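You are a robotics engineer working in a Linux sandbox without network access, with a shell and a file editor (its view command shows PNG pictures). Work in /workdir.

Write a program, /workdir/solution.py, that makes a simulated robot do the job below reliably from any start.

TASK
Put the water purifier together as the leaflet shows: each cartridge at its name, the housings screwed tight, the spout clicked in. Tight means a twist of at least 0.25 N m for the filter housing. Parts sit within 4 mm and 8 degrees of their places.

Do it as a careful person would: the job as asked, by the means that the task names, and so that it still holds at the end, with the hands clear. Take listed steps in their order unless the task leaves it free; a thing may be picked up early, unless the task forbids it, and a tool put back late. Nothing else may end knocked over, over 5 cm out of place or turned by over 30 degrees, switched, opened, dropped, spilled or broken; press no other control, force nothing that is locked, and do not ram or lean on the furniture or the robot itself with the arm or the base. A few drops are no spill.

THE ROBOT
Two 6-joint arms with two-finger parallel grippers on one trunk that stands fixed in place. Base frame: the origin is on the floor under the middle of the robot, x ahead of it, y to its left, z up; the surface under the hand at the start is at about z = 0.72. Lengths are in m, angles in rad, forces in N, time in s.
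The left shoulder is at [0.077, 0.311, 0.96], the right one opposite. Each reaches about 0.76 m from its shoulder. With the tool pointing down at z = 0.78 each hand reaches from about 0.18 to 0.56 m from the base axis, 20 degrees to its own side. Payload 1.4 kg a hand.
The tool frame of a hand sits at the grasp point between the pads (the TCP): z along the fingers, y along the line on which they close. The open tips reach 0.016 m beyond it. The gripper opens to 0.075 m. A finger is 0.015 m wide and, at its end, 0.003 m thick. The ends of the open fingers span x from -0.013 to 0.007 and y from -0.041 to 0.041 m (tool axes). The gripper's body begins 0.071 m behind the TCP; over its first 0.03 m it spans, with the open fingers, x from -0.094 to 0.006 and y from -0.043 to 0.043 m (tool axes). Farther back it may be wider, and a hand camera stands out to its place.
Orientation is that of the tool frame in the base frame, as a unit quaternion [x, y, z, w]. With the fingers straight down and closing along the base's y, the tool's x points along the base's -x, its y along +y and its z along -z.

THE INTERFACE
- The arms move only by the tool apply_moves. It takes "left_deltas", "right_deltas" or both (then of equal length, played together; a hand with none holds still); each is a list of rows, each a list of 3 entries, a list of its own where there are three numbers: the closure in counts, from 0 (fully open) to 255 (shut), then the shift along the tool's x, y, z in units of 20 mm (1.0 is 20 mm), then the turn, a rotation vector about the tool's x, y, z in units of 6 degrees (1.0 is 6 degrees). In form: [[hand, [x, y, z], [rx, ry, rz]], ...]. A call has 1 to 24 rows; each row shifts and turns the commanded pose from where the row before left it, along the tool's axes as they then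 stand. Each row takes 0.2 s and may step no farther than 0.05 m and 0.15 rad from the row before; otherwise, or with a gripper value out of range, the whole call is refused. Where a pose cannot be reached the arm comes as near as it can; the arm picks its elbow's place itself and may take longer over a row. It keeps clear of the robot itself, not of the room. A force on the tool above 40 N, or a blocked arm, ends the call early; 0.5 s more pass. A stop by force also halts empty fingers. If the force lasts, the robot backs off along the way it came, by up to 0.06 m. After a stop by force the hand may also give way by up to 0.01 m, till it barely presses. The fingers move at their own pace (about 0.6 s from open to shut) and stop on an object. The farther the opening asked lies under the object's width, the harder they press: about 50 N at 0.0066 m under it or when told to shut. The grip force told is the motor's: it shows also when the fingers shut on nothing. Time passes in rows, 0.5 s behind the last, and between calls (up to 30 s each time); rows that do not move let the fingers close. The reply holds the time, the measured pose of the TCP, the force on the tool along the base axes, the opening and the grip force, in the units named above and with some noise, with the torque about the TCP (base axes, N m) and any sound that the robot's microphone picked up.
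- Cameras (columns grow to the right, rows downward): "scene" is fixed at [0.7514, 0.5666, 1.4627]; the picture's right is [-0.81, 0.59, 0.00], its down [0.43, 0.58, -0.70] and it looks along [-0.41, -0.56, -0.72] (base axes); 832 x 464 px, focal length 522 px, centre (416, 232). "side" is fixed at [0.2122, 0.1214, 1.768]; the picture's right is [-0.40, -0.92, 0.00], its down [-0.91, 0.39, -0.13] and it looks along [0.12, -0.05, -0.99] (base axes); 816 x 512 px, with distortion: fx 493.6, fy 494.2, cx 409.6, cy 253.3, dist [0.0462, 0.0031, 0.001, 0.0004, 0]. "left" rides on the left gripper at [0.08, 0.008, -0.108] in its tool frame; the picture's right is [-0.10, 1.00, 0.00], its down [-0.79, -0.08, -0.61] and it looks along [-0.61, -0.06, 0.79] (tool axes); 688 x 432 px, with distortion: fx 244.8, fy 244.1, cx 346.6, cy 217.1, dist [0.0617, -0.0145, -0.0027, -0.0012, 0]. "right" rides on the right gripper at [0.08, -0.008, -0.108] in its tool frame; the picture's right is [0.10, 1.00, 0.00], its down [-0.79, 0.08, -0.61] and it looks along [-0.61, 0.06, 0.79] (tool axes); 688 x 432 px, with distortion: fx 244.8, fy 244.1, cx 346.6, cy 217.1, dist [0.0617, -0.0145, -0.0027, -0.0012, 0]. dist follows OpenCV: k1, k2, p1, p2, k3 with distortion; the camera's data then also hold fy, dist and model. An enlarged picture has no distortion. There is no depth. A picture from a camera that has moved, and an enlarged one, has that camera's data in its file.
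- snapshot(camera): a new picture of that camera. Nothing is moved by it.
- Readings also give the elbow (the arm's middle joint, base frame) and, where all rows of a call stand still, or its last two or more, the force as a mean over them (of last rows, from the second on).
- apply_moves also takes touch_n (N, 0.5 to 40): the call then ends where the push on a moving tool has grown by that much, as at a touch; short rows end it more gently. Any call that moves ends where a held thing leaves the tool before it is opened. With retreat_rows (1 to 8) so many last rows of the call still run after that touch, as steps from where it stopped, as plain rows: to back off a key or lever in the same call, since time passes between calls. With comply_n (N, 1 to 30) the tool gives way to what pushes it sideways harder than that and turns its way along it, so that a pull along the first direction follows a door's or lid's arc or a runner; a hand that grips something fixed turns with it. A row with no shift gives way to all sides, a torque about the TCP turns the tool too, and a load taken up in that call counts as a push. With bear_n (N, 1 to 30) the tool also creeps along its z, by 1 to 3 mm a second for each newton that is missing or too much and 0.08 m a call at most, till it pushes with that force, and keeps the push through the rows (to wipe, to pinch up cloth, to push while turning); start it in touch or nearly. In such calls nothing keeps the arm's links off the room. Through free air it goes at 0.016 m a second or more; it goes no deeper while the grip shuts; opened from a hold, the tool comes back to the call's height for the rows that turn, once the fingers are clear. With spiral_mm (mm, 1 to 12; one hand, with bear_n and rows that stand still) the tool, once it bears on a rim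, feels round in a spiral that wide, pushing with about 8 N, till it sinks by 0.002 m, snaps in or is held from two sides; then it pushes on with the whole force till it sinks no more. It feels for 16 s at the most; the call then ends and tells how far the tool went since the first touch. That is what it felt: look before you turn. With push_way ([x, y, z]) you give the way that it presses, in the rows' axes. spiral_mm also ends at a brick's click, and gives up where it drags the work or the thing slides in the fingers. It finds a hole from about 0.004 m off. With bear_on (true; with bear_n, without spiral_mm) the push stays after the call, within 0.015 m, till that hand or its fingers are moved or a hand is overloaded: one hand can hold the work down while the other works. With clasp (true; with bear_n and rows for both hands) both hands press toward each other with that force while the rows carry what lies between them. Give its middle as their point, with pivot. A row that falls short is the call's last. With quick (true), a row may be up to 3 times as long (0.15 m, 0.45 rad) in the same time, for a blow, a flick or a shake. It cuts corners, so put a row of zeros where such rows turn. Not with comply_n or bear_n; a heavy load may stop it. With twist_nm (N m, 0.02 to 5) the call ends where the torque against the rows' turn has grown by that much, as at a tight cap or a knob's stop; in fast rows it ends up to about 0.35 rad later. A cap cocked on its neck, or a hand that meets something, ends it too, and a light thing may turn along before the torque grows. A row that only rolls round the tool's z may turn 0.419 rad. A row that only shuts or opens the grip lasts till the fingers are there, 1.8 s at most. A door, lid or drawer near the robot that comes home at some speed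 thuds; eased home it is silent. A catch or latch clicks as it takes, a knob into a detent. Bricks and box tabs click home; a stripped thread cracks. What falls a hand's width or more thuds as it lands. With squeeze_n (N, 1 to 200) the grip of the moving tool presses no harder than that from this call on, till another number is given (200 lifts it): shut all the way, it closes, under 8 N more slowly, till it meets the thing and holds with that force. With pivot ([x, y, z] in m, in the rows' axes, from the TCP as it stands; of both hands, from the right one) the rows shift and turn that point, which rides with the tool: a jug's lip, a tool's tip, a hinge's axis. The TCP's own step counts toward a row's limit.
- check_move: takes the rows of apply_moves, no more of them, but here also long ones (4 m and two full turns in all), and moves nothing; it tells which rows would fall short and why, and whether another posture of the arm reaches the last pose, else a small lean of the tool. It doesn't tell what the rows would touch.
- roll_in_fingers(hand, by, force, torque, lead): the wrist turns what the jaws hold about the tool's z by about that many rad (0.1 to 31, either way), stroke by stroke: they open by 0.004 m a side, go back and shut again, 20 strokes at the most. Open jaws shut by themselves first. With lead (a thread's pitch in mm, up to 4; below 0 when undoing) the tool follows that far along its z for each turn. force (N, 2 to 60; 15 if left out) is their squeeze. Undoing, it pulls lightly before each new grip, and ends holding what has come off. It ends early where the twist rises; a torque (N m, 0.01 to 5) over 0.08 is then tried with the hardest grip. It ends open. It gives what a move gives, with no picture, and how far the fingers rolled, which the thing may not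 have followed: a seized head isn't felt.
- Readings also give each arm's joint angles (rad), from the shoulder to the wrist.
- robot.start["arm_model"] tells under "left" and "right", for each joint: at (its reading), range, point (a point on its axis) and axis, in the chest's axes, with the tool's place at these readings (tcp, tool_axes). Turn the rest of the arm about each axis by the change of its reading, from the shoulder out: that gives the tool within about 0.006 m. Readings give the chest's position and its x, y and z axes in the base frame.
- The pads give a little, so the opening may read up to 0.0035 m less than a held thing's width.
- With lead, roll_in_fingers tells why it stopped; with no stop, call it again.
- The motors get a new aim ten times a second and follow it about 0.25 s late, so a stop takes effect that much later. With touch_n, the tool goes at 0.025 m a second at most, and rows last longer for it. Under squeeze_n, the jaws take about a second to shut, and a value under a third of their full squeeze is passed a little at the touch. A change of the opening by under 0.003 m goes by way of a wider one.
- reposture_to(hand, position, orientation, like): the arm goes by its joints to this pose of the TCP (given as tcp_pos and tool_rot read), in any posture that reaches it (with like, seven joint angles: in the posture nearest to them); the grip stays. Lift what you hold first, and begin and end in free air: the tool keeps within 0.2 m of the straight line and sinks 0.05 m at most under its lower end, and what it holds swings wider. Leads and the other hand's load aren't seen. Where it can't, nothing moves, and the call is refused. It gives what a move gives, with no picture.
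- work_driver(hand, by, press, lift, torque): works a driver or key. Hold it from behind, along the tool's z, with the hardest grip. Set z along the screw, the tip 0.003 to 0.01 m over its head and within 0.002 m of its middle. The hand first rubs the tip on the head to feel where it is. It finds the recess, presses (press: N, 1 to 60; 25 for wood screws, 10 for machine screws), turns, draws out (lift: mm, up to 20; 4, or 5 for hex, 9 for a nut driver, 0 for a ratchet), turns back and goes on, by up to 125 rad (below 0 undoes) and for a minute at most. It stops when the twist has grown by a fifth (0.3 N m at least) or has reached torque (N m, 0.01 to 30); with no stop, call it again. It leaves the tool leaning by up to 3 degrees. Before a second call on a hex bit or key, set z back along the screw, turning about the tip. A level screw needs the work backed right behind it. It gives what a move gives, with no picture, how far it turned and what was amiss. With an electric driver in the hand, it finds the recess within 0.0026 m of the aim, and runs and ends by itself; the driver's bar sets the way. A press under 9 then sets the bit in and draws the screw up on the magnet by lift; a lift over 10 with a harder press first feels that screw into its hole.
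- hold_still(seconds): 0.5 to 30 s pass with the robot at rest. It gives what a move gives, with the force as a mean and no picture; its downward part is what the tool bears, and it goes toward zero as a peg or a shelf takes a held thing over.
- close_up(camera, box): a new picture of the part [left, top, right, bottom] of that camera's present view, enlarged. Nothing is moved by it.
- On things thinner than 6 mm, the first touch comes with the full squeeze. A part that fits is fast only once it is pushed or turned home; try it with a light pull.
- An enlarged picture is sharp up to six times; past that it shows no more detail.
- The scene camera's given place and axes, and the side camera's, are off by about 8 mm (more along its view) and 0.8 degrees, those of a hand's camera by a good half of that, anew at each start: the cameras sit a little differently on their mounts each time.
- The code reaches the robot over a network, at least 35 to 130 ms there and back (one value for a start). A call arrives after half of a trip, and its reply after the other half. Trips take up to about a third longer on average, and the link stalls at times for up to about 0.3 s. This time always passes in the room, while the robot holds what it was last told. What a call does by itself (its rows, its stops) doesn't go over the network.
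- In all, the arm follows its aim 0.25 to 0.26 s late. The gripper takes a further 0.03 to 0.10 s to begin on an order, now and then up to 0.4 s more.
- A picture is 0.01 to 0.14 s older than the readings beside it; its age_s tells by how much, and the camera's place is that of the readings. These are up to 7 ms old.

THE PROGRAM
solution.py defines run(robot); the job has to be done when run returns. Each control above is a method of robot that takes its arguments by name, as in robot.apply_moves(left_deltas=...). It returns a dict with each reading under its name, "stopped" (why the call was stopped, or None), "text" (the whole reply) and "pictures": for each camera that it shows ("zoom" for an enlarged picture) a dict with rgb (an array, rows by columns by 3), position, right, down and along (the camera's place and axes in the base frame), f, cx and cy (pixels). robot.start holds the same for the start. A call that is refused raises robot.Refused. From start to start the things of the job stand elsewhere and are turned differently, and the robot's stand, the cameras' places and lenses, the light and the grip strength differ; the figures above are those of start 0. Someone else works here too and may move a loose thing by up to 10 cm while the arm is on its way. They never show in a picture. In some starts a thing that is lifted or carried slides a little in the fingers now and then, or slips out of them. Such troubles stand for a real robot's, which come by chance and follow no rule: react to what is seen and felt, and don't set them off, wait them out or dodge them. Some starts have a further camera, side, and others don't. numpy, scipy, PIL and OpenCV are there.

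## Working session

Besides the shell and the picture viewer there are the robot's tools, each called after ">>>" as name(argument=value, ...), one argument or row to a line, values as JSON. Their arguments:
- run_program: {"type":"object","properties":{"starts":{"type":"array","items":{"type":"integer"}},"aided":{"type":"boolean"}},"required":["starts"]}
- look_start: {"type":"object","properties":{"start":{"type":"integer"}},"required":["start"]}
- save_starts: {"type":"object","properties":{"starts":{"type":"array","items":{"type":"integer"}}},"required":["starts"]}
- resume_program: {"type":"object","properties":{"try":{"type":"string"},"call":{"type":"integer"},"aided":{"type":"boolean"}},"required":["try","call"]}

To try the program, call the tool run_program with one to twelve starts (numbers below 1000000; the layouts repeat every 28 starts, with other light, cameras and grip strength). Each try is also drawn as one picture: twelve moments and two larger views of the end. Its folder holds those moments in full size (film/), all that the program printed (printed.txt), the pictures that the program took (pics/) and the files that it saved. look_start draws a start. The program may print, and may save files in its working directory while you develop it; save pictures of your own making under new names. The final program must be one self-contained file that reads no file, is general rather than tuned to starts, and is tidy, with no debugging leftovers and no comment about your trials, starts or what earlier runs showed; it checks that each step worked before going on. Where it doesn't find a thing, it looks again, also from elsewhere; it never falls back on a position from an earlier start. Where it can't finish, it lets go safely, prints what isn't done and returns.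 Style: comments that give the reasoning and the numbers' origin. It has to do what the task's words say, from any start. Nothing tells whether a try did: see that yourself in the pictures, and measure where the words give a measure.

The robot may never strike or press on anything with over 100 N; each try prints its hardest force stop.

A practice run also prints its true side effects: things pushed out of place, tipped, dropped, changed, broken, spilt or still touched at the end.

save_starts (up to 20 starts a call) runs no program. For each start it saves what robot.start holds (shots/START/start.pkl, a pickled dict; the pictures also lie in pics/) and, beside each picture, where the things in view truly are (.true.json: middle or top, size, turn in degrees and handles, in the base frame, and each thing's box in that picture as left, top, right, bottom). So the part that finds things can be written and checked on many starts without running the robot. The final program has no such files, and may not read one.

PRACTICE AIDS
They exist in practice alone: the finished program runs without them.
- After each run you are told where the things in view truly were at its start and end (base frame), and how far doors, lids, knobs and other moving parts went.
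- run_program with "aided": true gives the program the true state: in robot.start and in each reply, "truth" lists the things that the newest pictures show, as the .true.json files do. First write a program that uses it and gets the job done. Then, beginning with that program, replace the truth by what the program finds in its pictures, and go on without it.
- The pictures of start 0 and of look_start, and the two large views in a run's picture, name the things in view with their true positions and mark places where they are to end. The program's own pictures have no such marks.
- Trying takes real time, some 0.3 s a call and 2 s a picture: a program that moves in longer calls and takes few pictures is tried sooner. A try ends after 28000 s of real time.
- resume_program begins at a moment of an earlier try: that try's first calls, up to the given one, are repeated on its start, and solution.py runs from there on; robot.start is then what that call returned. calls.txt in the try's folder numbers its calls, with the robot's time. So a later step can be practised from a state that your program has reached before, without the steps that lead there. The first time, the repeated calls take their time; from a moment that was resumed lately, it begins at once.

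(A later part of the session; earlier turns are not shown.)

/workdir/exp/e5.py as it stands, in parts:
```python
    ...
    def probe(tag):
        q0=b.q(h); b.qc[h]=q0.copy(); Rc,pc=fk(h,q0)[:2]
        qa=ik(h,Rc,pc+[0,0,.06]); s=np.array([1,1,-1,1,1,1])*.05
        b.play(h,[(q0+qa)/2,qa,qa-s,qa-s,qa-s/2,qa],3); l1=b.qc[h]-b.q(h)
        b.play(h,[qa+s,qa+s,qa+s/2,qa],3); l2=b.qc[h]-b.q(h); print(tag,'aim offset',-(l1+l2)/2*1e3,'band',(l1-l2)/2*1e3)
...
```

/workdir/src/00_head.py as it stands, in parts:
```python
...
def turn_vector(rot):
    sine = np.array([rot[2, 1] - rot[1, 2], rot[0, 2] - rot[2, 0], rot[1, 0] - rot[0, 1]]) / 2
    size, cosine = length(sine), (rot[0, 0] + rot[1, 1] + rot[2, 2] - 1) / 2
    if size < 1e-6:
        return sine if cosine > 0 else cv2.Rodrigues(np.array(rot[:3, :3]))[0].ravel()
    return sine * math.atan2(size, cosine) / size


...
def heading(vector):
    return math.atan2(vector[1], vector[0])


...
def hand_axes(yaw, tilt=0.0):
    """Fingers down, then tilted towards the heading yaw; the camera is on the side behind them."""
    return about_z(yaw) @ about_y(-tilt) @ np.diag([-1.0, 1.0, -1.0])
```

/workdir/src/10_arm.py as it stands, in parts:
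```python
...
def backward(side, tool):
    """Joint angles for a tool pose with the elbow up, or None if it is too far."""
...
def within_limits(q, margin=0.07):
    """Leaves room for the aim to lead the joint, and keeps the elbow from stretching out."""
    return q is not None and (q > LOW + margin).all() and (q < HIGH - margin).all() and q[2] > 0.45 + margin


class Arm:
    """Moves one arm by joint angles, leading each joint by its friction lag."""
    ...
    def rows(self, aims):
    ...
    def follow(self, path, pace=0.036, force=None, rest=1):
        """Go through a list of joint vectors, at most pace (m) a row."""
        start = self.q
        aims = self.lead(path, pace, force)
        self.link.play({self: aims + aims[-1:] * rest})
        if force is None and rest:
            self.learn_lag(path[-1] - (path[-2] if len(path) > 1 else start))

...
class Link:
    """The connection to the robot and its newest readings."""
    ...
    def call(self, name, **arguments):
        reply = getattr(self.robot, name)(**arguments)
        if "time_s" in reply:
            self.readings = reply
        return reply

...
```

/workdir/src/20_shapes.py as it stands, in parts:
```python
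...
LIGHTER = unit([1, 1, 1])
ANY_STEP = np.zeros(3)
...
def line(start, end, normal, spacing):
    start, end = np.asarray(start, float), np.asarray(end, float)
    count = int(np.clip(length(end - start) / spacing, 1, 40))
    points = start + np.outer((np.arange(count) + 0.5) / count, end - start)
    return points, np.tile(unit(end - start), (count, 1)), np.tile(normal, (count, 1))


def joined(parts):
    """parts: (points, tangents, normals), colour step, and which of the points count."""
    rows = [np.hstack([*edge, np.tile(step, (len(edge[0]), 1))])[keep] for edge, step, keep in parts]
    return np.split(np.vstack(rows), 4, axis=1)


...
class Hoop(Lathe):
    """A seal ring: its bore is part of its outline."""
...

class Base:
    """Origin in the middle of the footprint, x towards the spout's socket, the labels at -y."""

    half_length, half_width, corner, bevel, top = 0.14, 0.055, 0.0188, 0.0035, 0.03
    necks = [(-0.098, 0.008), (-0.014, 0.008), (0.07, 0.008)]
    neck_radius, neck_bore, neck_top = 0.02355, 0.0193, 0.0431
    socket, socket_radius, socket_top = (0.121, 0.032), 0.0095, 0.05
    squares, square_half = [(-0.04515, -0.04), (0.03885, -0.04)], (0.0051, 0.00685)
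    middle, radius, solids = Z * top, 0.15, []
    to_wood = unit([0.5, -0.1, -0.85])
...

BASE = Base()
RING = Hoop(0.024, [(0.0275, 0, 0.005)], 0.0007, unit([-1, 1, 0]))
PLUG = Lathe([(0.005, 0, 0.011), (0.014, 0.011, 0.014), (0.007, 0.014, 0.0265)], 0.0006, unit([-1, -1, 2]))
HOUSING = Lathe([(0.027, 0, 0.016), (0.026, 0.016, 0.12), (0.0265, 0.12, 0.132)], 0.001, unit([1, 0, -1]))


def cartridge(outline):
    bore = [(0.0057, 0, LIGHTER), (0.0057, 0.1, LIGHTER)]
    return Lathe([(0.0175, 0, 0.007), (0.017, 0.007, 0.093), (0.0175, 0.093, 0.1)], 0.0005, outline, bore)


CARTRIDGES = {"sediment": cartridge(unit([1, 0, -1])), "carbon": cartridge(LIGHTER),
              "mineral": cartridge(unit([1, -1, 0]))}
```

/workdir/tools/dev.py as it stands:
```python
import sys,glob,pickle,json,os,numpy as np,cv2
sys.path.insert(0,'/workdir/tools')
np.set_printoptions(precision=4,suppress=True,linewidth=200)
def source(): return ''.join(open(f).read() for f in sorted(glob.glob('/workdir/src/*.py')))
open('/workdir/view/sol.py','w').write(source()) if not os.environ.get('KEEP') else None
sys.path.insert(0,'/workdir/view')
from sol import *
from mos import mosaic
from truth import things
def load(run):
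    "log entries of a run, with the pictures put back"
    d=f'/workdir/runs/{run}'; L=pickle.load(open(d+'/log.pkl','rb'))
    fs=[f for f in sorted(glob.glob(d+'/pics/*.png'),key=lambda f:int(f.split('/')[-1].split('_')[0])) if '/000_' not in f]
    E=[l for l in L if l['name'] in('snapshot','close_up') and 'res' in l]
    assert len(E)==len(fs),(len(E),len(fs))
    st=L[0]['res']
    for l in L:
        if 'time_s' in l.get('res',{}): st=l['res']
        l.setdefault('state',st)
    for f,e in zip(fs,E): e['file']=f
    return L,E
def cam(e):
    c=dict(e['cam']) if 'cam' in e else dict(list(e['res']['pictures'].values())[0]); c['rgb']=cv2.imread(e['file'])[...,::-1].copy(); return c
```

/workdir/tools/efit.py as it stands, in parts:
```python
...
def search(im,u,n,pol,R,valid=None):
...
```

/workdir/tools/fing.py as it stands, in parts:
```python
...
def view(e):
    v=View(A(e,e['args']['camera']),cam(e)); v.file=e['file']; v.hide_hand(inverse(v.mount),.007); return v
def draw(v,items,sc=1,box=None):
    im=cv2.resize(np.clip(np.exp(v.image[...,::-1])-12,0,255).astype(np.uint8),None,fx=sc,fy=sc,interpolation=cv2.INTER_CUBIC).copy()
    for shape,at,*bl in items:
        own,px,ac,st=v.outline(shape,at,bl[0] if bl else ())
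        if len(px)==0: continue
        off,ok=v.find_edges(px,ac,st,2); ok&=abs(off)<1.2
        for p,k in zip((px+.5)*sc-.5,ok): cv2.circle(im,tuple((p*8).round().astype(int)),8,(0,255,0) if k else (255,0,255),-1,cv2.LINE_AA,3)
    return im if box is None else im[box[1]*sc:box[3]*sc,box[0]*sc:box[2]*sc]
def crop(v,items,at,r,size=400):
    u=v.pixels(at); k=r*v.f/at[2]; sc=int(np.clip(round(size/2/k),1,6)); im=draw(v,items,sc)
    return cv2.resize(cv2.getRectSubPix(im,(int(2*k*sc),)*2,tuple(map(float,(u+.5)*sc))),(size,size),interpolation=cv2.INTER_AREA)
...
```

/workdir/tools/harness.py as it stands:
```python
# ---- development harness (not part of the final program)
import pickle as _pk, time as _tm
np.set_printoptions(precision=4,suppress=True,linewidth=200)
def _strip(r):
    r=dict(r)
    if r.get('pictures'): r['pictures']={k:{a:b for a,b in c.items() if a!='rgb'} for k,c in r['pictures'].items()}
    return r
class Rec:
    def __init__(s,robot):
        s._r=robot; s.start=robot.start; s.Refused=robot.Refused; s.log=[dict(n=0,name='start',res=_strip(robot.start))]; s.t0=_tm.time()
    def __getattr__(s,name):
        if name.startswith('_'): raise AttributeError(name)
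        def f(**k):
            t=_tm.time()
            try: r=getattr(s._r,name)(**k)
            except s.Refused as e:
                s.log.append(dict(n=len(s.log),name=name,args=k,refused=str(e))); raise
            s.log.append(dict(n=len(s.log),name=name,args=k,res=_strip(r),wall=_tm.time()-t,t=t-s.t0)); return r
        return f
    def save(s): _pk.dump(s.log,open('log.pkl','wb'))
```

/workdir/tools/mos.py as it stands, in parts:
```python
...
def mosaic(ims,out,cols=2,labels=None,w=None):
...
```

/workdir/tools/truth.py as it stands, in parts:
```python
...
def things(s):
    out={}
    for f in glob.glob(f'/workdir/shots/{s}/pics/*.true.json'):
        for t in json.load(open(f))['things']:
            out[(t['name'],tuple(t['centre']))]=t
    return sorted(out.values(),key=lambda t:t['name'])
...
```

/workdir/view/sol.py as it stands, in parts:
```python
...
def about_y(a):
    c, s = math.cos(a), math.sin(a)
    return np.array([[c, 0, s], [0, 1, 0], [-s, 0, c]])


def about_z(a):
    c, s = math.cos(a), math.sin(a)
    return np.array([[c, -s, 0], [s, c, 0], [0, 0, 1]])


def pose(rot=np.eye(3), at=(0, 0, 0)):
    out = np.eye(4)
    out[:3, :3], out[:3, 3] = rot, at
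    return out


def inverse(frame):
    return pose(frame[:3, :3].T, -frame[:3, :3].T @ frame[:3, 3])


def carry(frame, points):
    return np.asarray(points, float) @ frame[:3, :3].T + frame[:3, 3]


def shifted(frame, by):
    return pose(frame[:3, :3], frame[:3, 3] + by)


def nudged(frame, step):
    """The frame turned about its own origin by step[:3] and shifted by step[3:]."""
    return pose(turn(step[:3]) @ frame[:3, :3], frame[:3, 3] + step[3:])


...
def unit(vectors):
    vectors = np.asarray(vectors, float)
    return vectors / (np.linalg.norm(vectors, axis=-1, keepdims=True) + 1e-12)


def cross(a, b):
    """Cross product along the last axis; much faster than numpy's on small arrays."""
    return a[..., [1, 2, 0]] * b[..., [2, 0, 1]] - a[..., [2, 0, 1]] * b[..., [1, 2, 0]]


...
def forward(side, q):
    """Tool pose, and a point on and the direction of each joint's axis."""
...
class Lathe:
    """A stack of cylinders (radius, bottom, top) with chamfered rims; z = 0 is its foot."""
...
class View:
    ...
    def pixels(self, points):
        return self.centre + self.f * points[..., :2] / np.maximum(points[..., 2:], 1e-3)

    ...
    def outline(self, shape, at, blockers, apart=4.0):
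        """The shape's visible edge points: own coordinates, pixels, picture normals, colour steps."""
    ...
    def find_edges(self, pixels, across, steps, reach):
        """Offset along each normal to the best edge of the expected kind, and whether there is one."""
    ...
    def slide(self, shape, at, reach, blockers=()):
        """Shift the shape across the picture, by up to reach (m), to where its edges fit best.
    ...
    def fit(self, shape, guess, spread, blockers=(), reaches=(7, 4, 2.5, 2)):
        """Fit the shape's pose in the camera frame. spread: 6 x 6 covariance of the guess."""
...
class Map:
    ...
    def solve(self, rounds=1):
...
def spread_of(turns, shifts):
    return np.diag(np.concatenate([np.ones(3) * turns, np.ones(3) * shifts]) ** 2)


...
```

View /workdir/view/a.png

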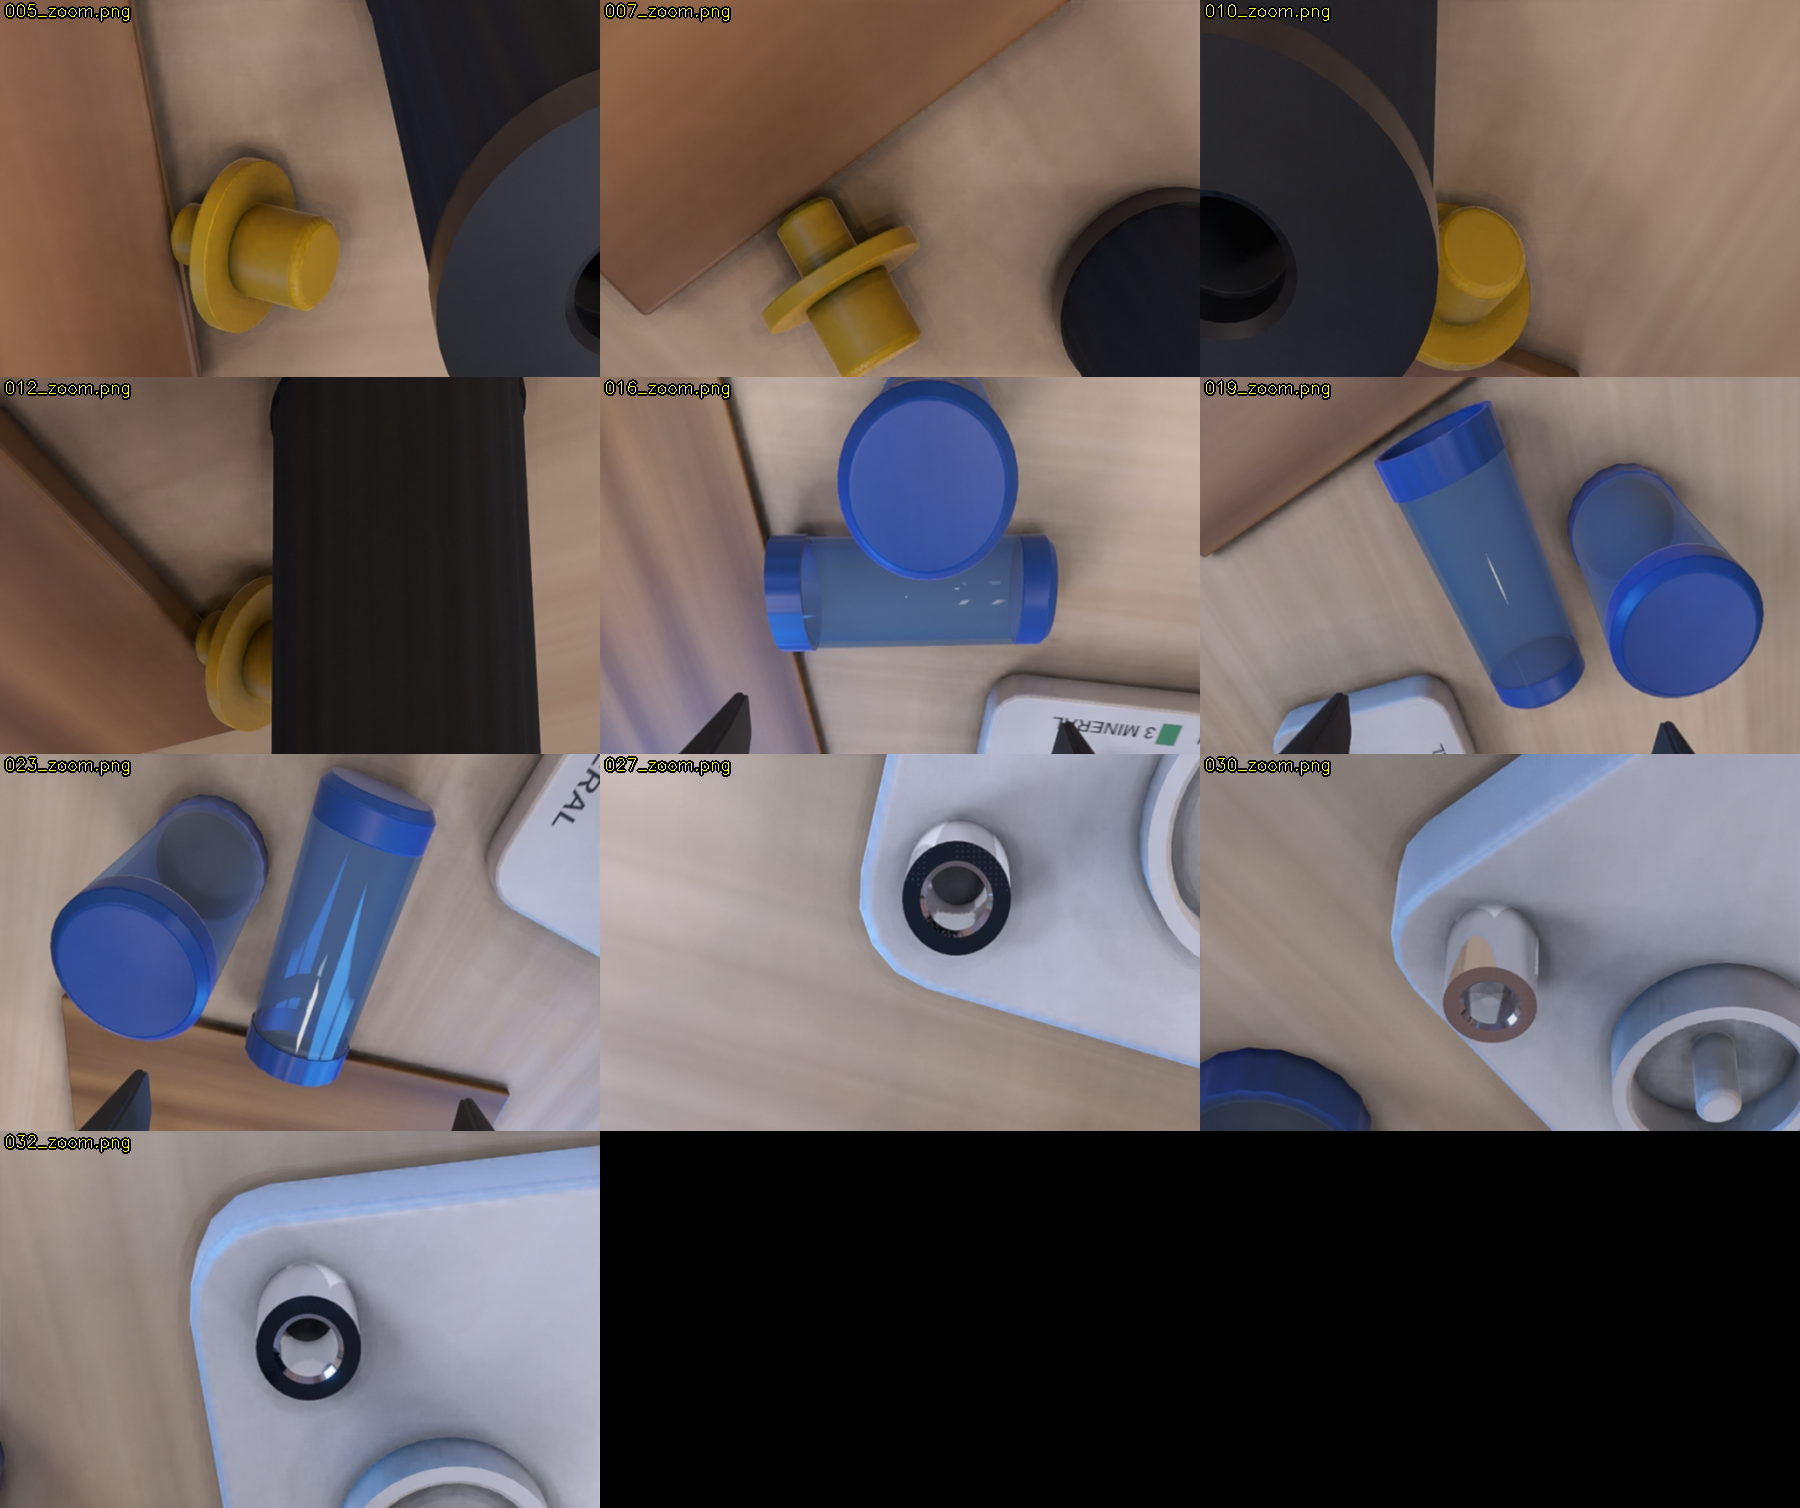

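View /workdir/view/b.png

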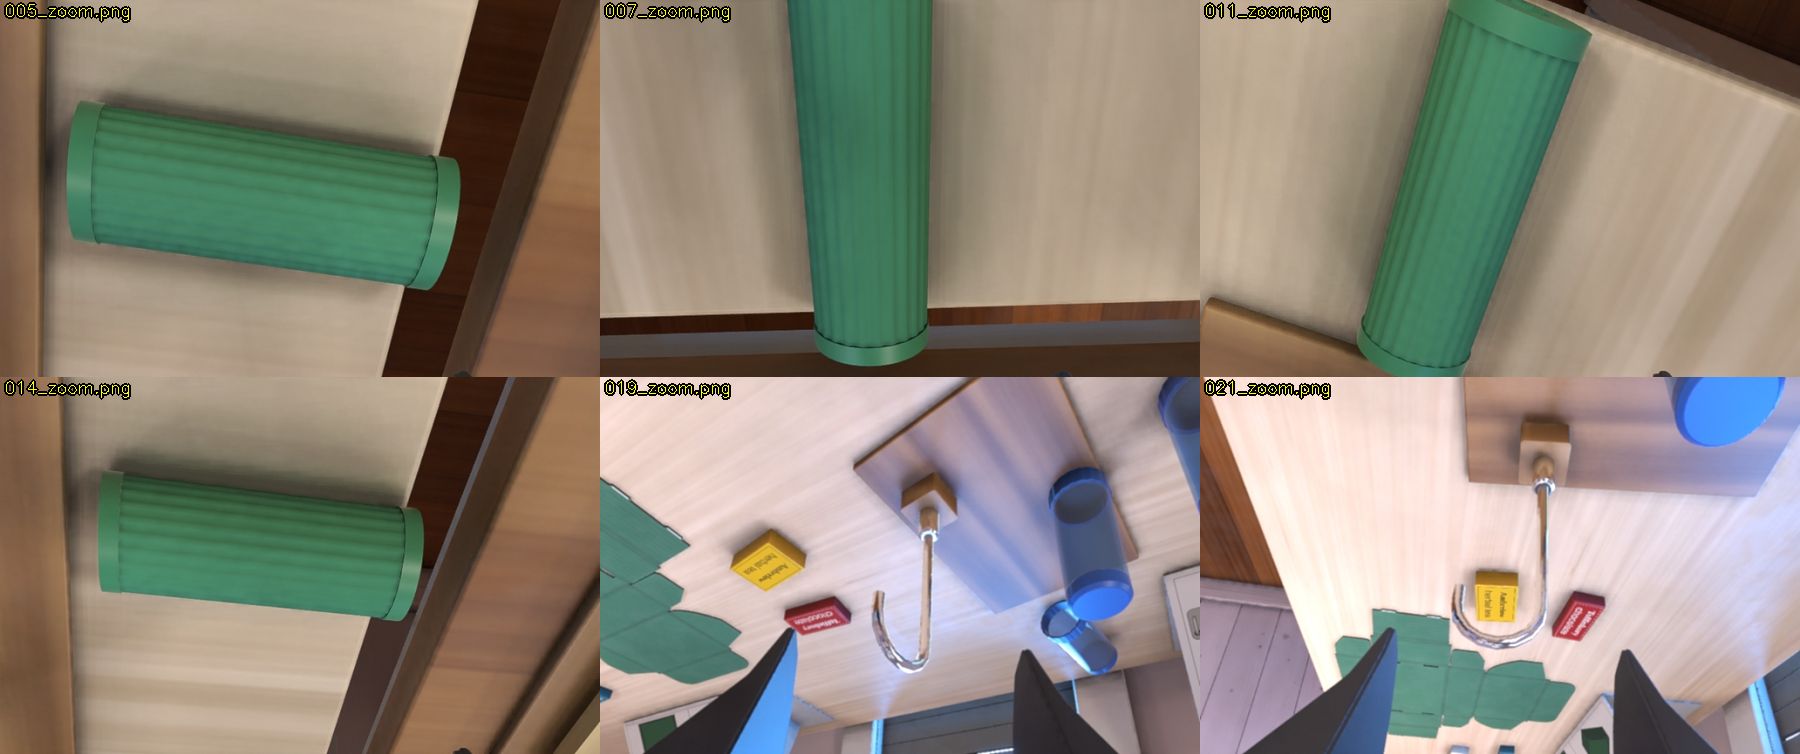

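```bash
cd /workdir; export OMP_NUM_THREADS=1; python3 - <<'E'
import pickle,re,numpy as np
o=pickle.load(open('/workdir/runs/013_start1/probe.pkl','rb'))
xs=np.arange(.34,.1,-.015); cur=None
for yaw,tilt,z,y,r in o:
    if (yaw,tilt)!=cur: cur=(yaw,tilt); print('\nyaw,tilt',cur,end='')
    if y==0: print('\n  z',z,end=': ')
    m=re.search(r'\(row (\d+): ([^;]*)',r)
    print('%.3f%s'%(xs[int(m[1])-1],'B' if 'body' in m[2] else m[2][:14]) if m else '  ok  ',end=' | ')
E
cat > tools/geo.py <<'E'
from fing import *
def axis_pose(mid,axis,shape):
    z=unit(axis); x=unit(np.cross(z,[.3,.5,.8])); R=np.array([x,np.cross(z,x),z]).T
    return pose(R,np.array(mid)-R@shape.middle)
def nominal(v): return forward(v.arm.side,v.q)[0]@v.mount
def lock(v,shape,cands,reach=.025):
    best=[]
    for T in cands:
        at=inverse(nominal(v))@T
        for sc in(.94,1,1.06):
            a,s=v.slide(shape,shifted(at,carry(at,shape.middle)*(sc-1)),reach); best.append((s,a))
    fits=[v.fit(shape,a,spread_of(.15,.02),reaches=(20,14,9,7,5,4,3)) for s,a in sorted(best,key=lambda b:-b[0])[:4]]
    return max([f for f in fits if f],key=lambda f:f.support).pose
def refine(items,make,p0,sd,rounds=4,reach=5):
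    p=np.array(p0,float); sd=np.array(sd)
    for it in range(rounds):
        sh=make(p); obs=[]
        for v,at in items:
            own,px,ac,st=v.outline(sh,at,()); off,ok=v.find_edges(px,ac,st,reach); obs.append((own[ok],(px+off[:,None]*ac)[ok],ac[ok]))
        from scipy.spatial import cKDTree
        J=[];r=[];n=len(p)
        for k,((v,at),(own,tg,ac)) in enumerate(zip(items,obs)):
            f=lambda o,a=at:((v.pixels(carry(a,o))-tg)*ac).sum(1)
            j=np.zeros((len(own),n+6*len(items))); r0=f(own)
            for i in range(n):
                d=p.copy(); d[i]+=2e-5; o2=v.outline(make(d),at,())[0]; dist,ix=cKDTree(o2).query(own); j[:,i]=np.where(dist<1e-4,(f(o2[ix])-r0)/2e-5,0)
            for i in range(6): j[:,n+6*k+i]=(f(own,nudged(at,np.eye(6)[i]*1e-5))-r0)/1e-5
            J.append(j); r.append(r0)
        J=np.vstack(J); r=np.concatenate(r); P=np.diag(np.concatenate([1/sd**2,np.tile([1/.1**2]*3+[1/.02**2]*3,len(items))])); dx=np.zeros(J.shape[1])
        for _ in range(5):
            w=1/(1+((r+J@dx)/1.0)**2); dx=-np.linalg.solve(J.T*w@J+P,J.T*w@r+P[:,:n]@(p-p0))
        p+=dx[:n]
        for k,x in enumerate(items): x[1]=nudged(x[1],dx[n+6*k:n+6*k+6])
    print('p',np.round(p*1e3,2),'med',np.median(abs(r+J@dx)).round(2)); return make(p)
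def byfile(run,*ns):
    L,E=load(run); return [view(e) for e in E if int(e['file'].split('/')[-1][:3]) in ns]
E
cat > /tmp/a.py <<'E'
import sys; sys.path.insert(0,'/workdir/tools')
from geo import *
out=[]
mk=lambda p:Lathe([(p[0],0,p[1]),(p[2],p[1],p[3]),(p[4],p[3],p[5])],.0004,unit([-1,-1,2]))
p0=[.005,.012,.014,.015,.0075,.027]; sh=mk(p0)
it=[[v,lock(v,sh,[axis_pose([.538,.263,.733],about_z(a)@about_y(.95)@Z,sh) for a in np.arange(0,6.28,.4)])] for v in byfile('013_start4',5,7)]
sh=refine(it,mk,p0,[.001,.001,1e-5,.001,.001,.0004]); out+=[draw(v,[(sh,a)]) for v,a in it]
mk=lambda p:Lathe([(p[0],0,p[1]),(p[2],p[1],p[3]-p[1]),(p[0],p[3]-p[1],p[3])],.0003,unit([1,-1,0]))
p0=[.0175,.007,.017,.1]; sh=mk(p0)
it=[[v,lock(v,sh,[axis_pose([.316,.35,.737],about_z(a)@Y,sh) for a in(-.1,0,.1)])] for v in byfile('013_start1',5,11,14)]
sh=refine(it,mk,p0,[.001,.001,.001,1e-5]); out+=[draw(v,[(sh,a)]) for v,a in it]
mk=lambda p:Lathe([(p[0],0,p[1]),(p[2],p[1],p[3]),(p[4],p[3],p[5]),(p[6],p[5],p[7])],.0002,unit([1,0,-1]))
p0=[.027,.016,.026,.118,.0262,.130,.024,.132]; sh=mk(p0)
it=[[v,lock(v,sh,[axis_pose([.344,-.315,.747],about_z(a)@X,sh) for a in np.radians([105,-75,95,-85])])] for v in byfile('013_start4',16,19,23)]
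sh=refine(it,mk,p0,[.001,.003,.001,.003,.001,.001,.001,1e-5]); out+=[draw(v,[(sh,a)]) for v,a in it]
mosaic(out,'/workdir/view/a.png',3)
E
python3 /tmp/a.py
```

```text
yaw,tilt (0, 0)
  z 0.735: 0.250B | 0.250B | 0.250B | 0.250B | 
  z 0.8: 0.160B | 0.160B | 0.160B | 0.205B | 
  z 0.87: 0.160B | 0.160B | 0.160B | 0.220B | 
  z 0.95:   ok   |   ok   | 0.100B | 0.145B | 
  z 1.02: 0.340joint 4 at its | 0.340joint 4 at its | 0.160joint 4 at its | 0.175joint 4 at its | 
yaw,tilt (0, 25)
  z 0.735: 0.295B | 0.295B | 0.295B | 0.295B | 
  z 0.8: 0.280B | 0.280B | 0.280B | 0.280B | 
  z 0.87: 0.160B | 0.160B | 0.160B | 0.265B | 
  z 0.95: 0.115B |   ok   | 0.115B | 0.235B | 
  z 1.02: 0.115B |   ok   | 0.115joint 4 at its | 0.115joint 4 at its | 
yaw,tilt (-60, 0)
  z 0.735: 0.220B | 0.220B | 0.220B | 0.220B | 
  z 0.8: 0.220B | 0.220B | 0.220B | 0.220B | 
  z 0.87: 0.190B | 0.190B | 0.190B | 0.190B | 
  z 0.95:   ok   |   ok   |   ok   | 0.160B | 
  z 1.02: 0.340joint 4 at its | 0.340joint 4 at its | 0.145joint 4 at its | 0.205joint 4 at its | 
yaw,tilt (-60, 25)
  z 0.735: 0.220B | 0.220B | 0.220B | 0.220B | 
  z 0.8: 0.220B | 0.220B | 0.220B | 0.220B | 
  z 0.87: 0.190B | 0.190B | 0.190B | 0.190B | 
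  z 0.95:   ok   |   ok   | 0.145B | 0.175B | 
  z 1.02:   ok   |   ok   |   ok   | 0.190joint 4 at its | 
yaw,tilt (-90, 0)
  z 0.735: 0.220B | 0.220B | 0.220B | 0.220B | 
  z 0.8: 0.220B | 0.220B | 0.220B | 0.220B | 
  z 0.87: 0.190B | 0.190B | 0.190B | 0.190B | 
  z 0.95:   ok   |   ok   |   ok   | 0.160B | 
  z 1.02: 0.340joint 4 at its | 0.340joint 4 at its | 0.160joint 4 at its | 0.220joint 4 at its | 
yaw,tilt (-90, 30)
  z 0.735: 0.220B | 0.220B | 0.220B | 0.220B | 
  z 0.8: 0.220B | 0.220B | 0.220B | 0.220B | 
  z 0.87: 0.190B | 0.190B | 0.190B | 0.190B | 
  z 0.95:   ok   |   ok   |   ok   | 0.160joint 4 at its | 
  z 1.02:   ok   |   ok   |   ok   | 0.340joint 4 at its | 
yaw,tilt (60, 0)
  z 0.735: 0.220B | 0.220B | 0.220B | 0.220B | 
  z 0.8: 0.205B | 0.205B | 0.205B | 0.205B | 
  z 0.87: 0.190B | 0.190B | 0.190B | 0.190B | 
  z 0.95: 0.190joint 6 at its | 0.130joint 6 at its | 0.130B | 0.160B | 
  z 1.02: 0.340joint 4 at its | 0.130joint 4, 6 at  | 0.205joint 4 at its | 0.205joint 4 at its | 
yaw,tilt (-130, 0)
  z 0.735: 0.265B | 0.265B | 0.265B | 0.340joint 6 at its | 
  z 0.8: 0.265B | 0.265B | 0.265B | 0.340joint 6 at its | 
  z 0.87: 0.190B | 0.190B | 0.190B | 0.340joint 6 at its | 
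  z 0.95:   ok   |   ok   | 0.100B | 0.340joint 6 at its | 
  z 1.02: 0.340joint 4 at its |   ok   | 0.205joint 4 at its | 0.340joint 6 at its | p [ 5.   10.84 14.   14.35  7.57 26.11] med 0.42
p [ 17.76   6.23  17.28 100.  ] med 0.25
p [ 27.06  14.25  25.67 116.53  25.2  128.83  22.14 132.  ] med 0.39
```

View /workdir/view/a.png

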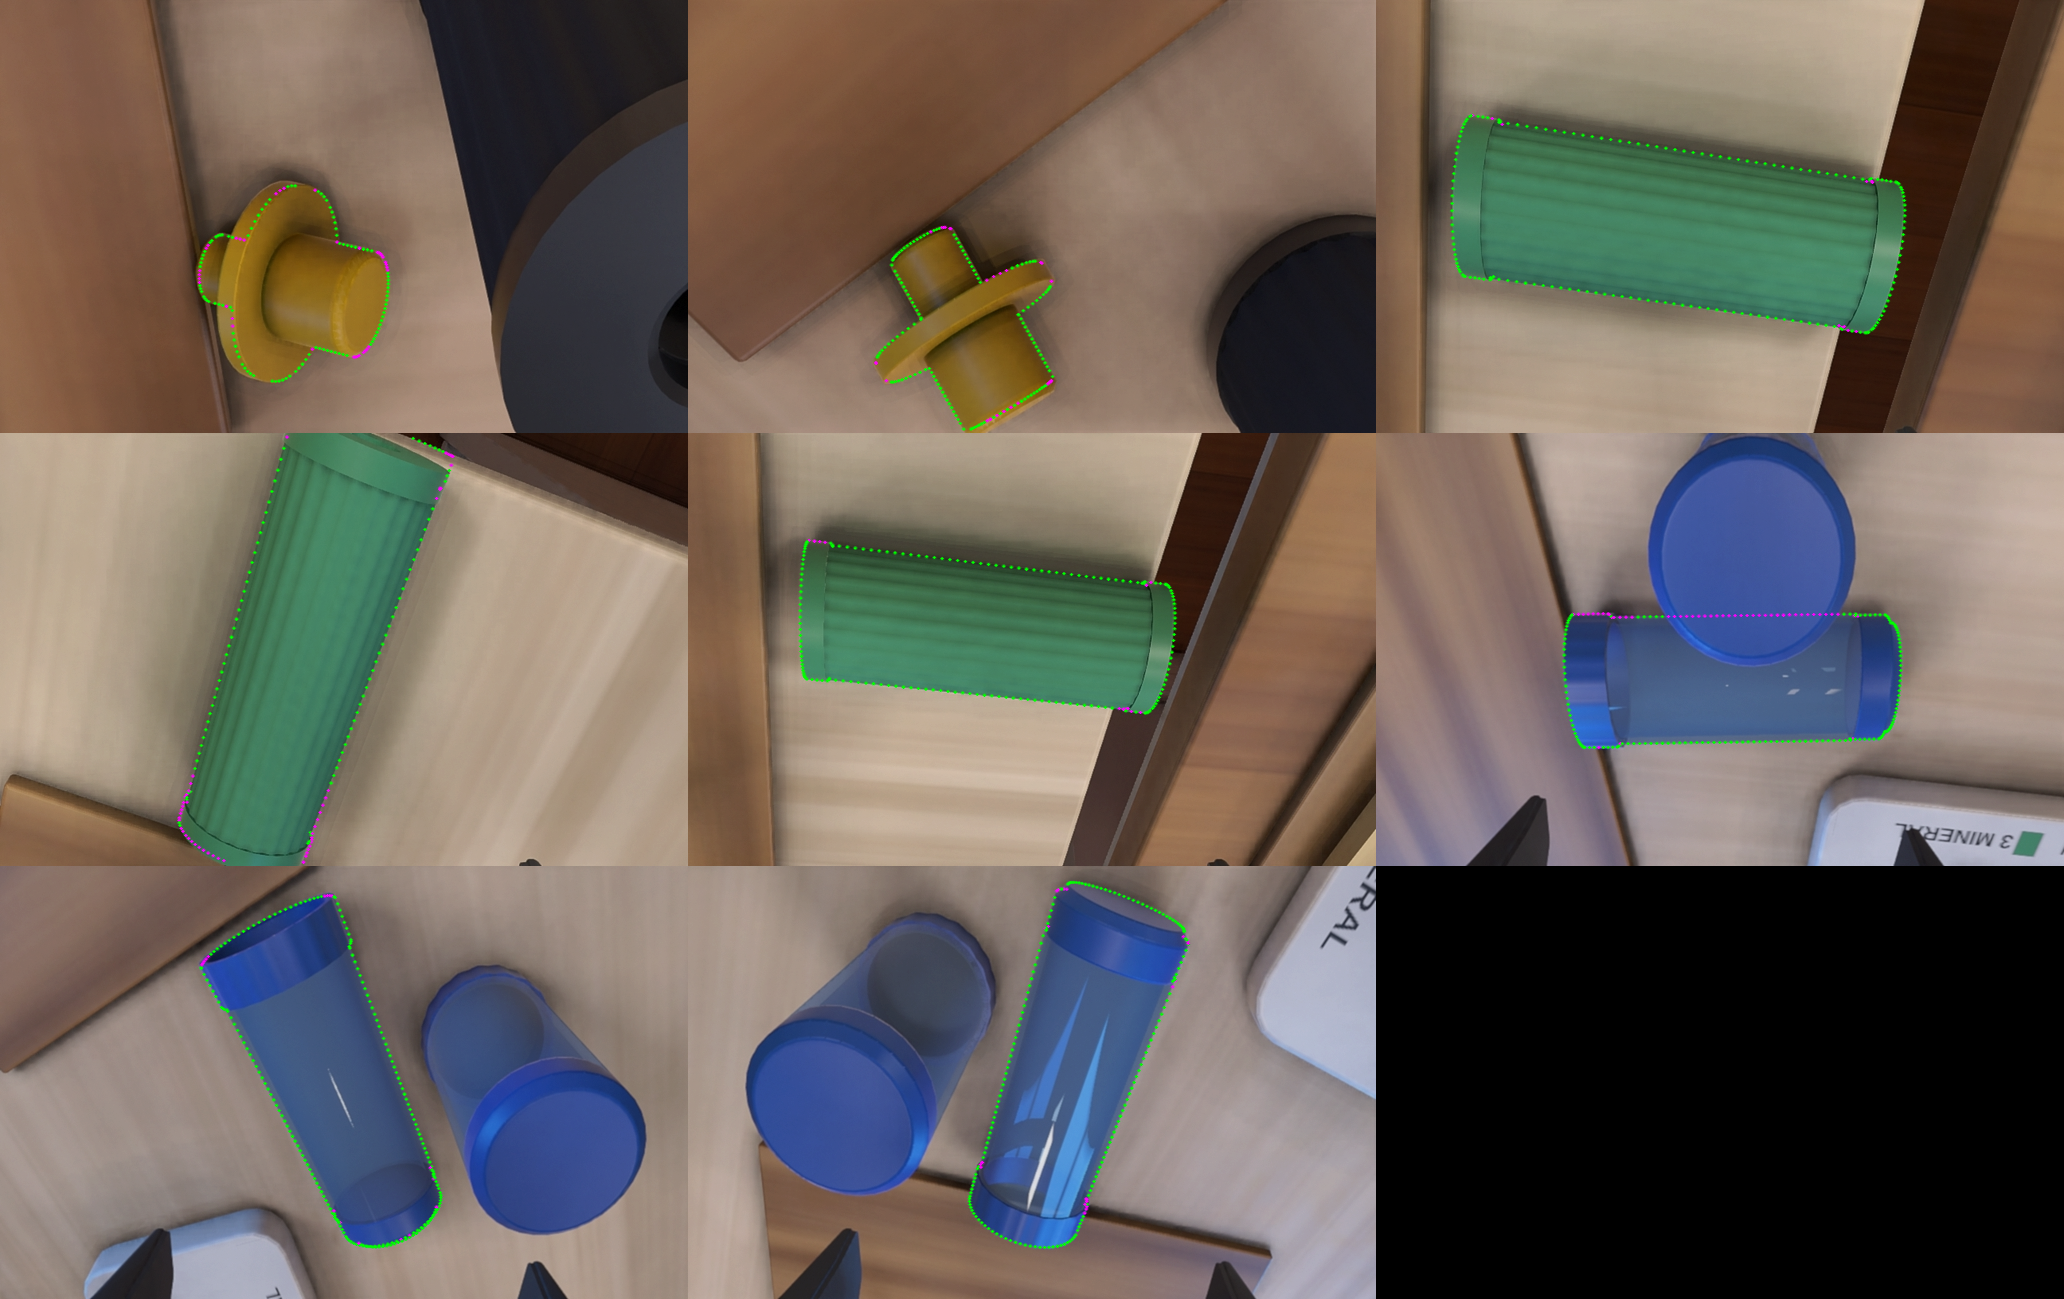

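```bash
cd /workdir; export OMP_NUM_THREADS=1; python3 - <<'E'
import cv2,numpy as np
a=cv2.imread('runs/013_start1/pics/019_zoom.png'); b=cv2.imread('runs/013_start1/pics/021_zoom.png'); c=cv2.imread('runs/006_start0/pics/063_zoom.png'); print(a.shape,c.shape)
f=lambda im,x0,y0,x1,y1:cv2.resize(im[y0:y1,x0:x1],(int((x1-x0)*700/(y1-y0)),700),interpolation=cv2.INTER_CUBIC)
cv2.imwrite('view/a.png',np.hstack([f(a,290,100,430,350),f(b,270,40,440,330),f(c,150,0,550,c.shape[0])]))
E
```

```text
(433, 688, 3) (433, 688, 3)
```

View /workdir/view/a.png

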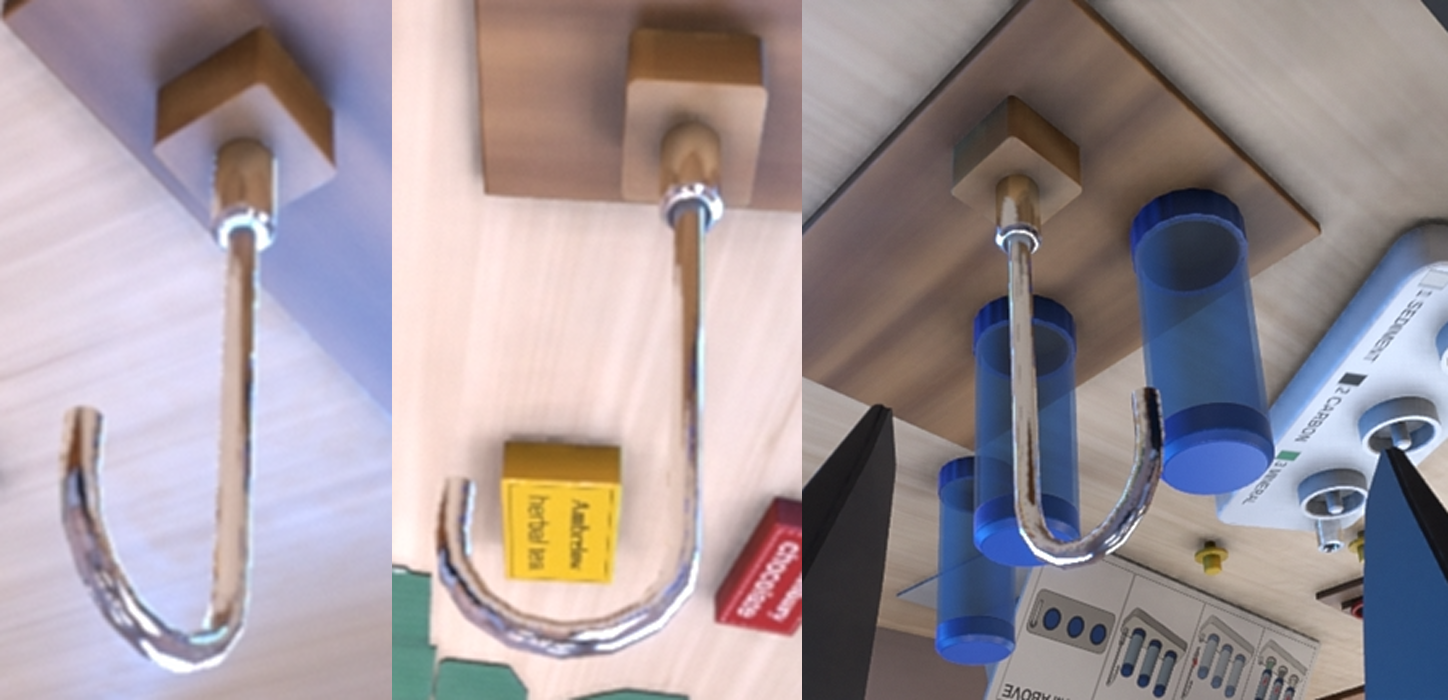

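```bash
cd /workdir; export OMP_NUM_THREADS=1; cat > exp/g7.py <<'E'
def run(robot):
    link=Link(robot); a=Arm(link,'left'); rng=np.random.default_rng(0); out=[]
    a.follow([backward(1,pose(hand_axes(0,.1),[.33,.25,.98]))])
    while len(out)<500:
        yaw,tilt,z,y=rng.uniform(-2.4,1.6),rng.uniform(-.9,1.1),rng.uniform(.73,.95),rng.uniform(0,.42)
        R=hand_axes(yaw,tilt); xs=np.arange(24)*-.0095+.335+rng.uniform(0,.0095)
        goals=[pose(R,[x,y,z]) for x in xs]; ok=[within_limits(backward(1,g),.02) for g in goals]
        if sum(ok[:16])<16: continue
        here=forward(1,a.aim)[0]; rows=[]
        for g in goals:
            st=inverse(here)@g; rows.append([0,(st[:3,3]/.02).tolist(),(turn_vector(st)/math.radians(6)).tolist()]); here=g
        try: r=link.call('check_move',left_deltas=rows)['text']
        except robot.Refused as e: r='REF '+str(e)
        out.append((yaw,tilt,z,y,xs,r))
    _pk.dump(out,open('probe.pkl','wb'))
E
cat src/00_head.py src/10_arm.py tools/harness.py exp/g7.py > solution.py
python3 - <<'E'
import re
p='/workdir/src/20_shapes.py'; s=open(p).read()
s=s.replace('''class Base:
''','''class Spout(Lathe):
    """Stem and sleeve on the z axis, and a tube that arches over towards -y."""

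    tube, arch, shank, tail = 0.004, 0.028, 0.169, 0.012

    def __init__(self):
        super().__init__([(0.0055, 0, 0.019), (0.009, 0.019, 0.049)], 0.001, ANY_STEP)
        self.height, self.middle = self.shank + self.arch + self.tube, Z * 0.12

    def centre_line(self, spacing):
        """Points and tangents of the tube."""
        angle = np.arange(0, math.pi, max(spacing, 0.002) / self.arch)
        out = np.stack([0 * angle, np.cos(angle), np.sin(angle)], 1)
        top, end = Z * self.shank, Z * self.shank - Y * 2 * self.arch
        pieces = [line(Z * (self.solids[-1][2] + 0.004), top, X, spacing)[:2],
                  (top + self.arch * (out - Y), cross(X, out)), line(end, end - Z * self.tail, X, spacing)[:2]]
        return map(np.vstack, zip(*pieces))

    def edges(self, eye, spacing):
        points, tangents = self.centre_line(spacing)
        sight = eye - points
        out = unit(cross(tangents, sight))
        # Where the tube runs along the line of sight it has no clear outline.
        plain = np.abs((unit(sight) * tangents).sum(1)) < 0.97
        tube = joined([((points + way * self.tube * out, tangents, way * out), ANY_STEP, plain) for way in (-1, 1)])
        return [np.vstack(pair) for pair in zip(super().edges(eye, spacing), tube)]


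class Base:
''')
s=s[:s.index('BASE = Base()')]+'''BASE = Base()
RING = Hoop(0.024, [(0.0275, 0, 0.005)], 0.0007, unit([-1, 1, 0]))
PLUG = Lathe([(0.005, 0, 0.0115), (0.014, 0.0115, 0.0147), (0.0075, 0.0147, 0.0267)], 0.0005, unit([-1, -1, 2]))
HOUSING = Lathe([(0.027, 0, 0.0143), (0.0256, 0.0143, 0.1288), (0.0223, 0.1288, 0.132)], 0.0002, unit([1, 0, -1]))
SPOUT = Spout()


def cartridge(outline):
    bore = [(0.006, 0, LIGHTER), (0.006, 0.1, LIGHTER)]
    return Lathe([(0.0177, 0, 0.0062), (0.0173, 0.0062, 0.0938), (0.0177, 0.0938, 0.1)], 0.0003, outline, bore)


CARTRIDGES = {"sediment": cartridge(unit([1, 0, -1])), "carbon": cartridge(LIGHTER),
              "mineral": cartridge(unit([1, -1, 0]))}


'''
open(p,'w').write(s)
E
cat > /tmp/a.py <<'E'
import sys; sys.path.insert(0,'/workdir/tools')
from geo import *
out=[]
def mk(p):
    s=Spout(); s.tube,s.arch,s.tail=p[:3]; s.shank=.201-p[0]-p[1]; s.solids=[(p[3],.0195,p[4])]; return s
p0=[.004,.028,.012,.009,.049]; sh=mk(p0); it=[]
for run,ns,s in(('013_start1',(19,21),1),('006_start0',(63,),0)):
    t=[t for t in things(s) if 'spout' in t['name']][0]; print(t)
    R=about_z(np.radians(t['yaw'])); c=np.array(t['centre']); 
    for v in byfile(run,*ns): it.append([v,lock(v,sh,[pose(R,[*(c[:2]+k*R[:2,1]),.733]) for k in (0,.0255)],.03)])
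sh=refine(it,mk,p0,[.001,.002,1e-5,.0003,.003],reach=3)
for v,a in it: out.append(crop(v,[(sh,a)],carry(a,sh.middle),.11,600)); print((nominal(v)@a)[:3,3],np.degrees(heading((nominal(v)@a)[:3,0])))
mosaic(out,'/workdir/view/a.png',3)
E
python3 /tmp/a.py
```

```text
{'name': 'purifier spout', 'centre': [0.36, -0.492, 0.834], 'size': [0.018, 0.069, 0.201], 'yaw': -82.0, 'tilt': 1, 'foot_top_z': [0.733, 0.936]}
{'name': 'purifier spout', 'centre': [0.315, -0.342, 0.834], 'size': [0.018, 0.069, 0.201], 'yaw': -94.0, 'tilt': 1, 'foot_top_z': [0.733, 0.936]}
p [ 3.98 28.73 12.    8.71 50.13] med 0.49
[ 0.3882 -0.4895  0.7181] -81.10331741702076
[ 0.377  -0.4944  0.7187] -79.20200310255964
[ 0.338  -0.3829  0.731 ] -95.44686957889593
```

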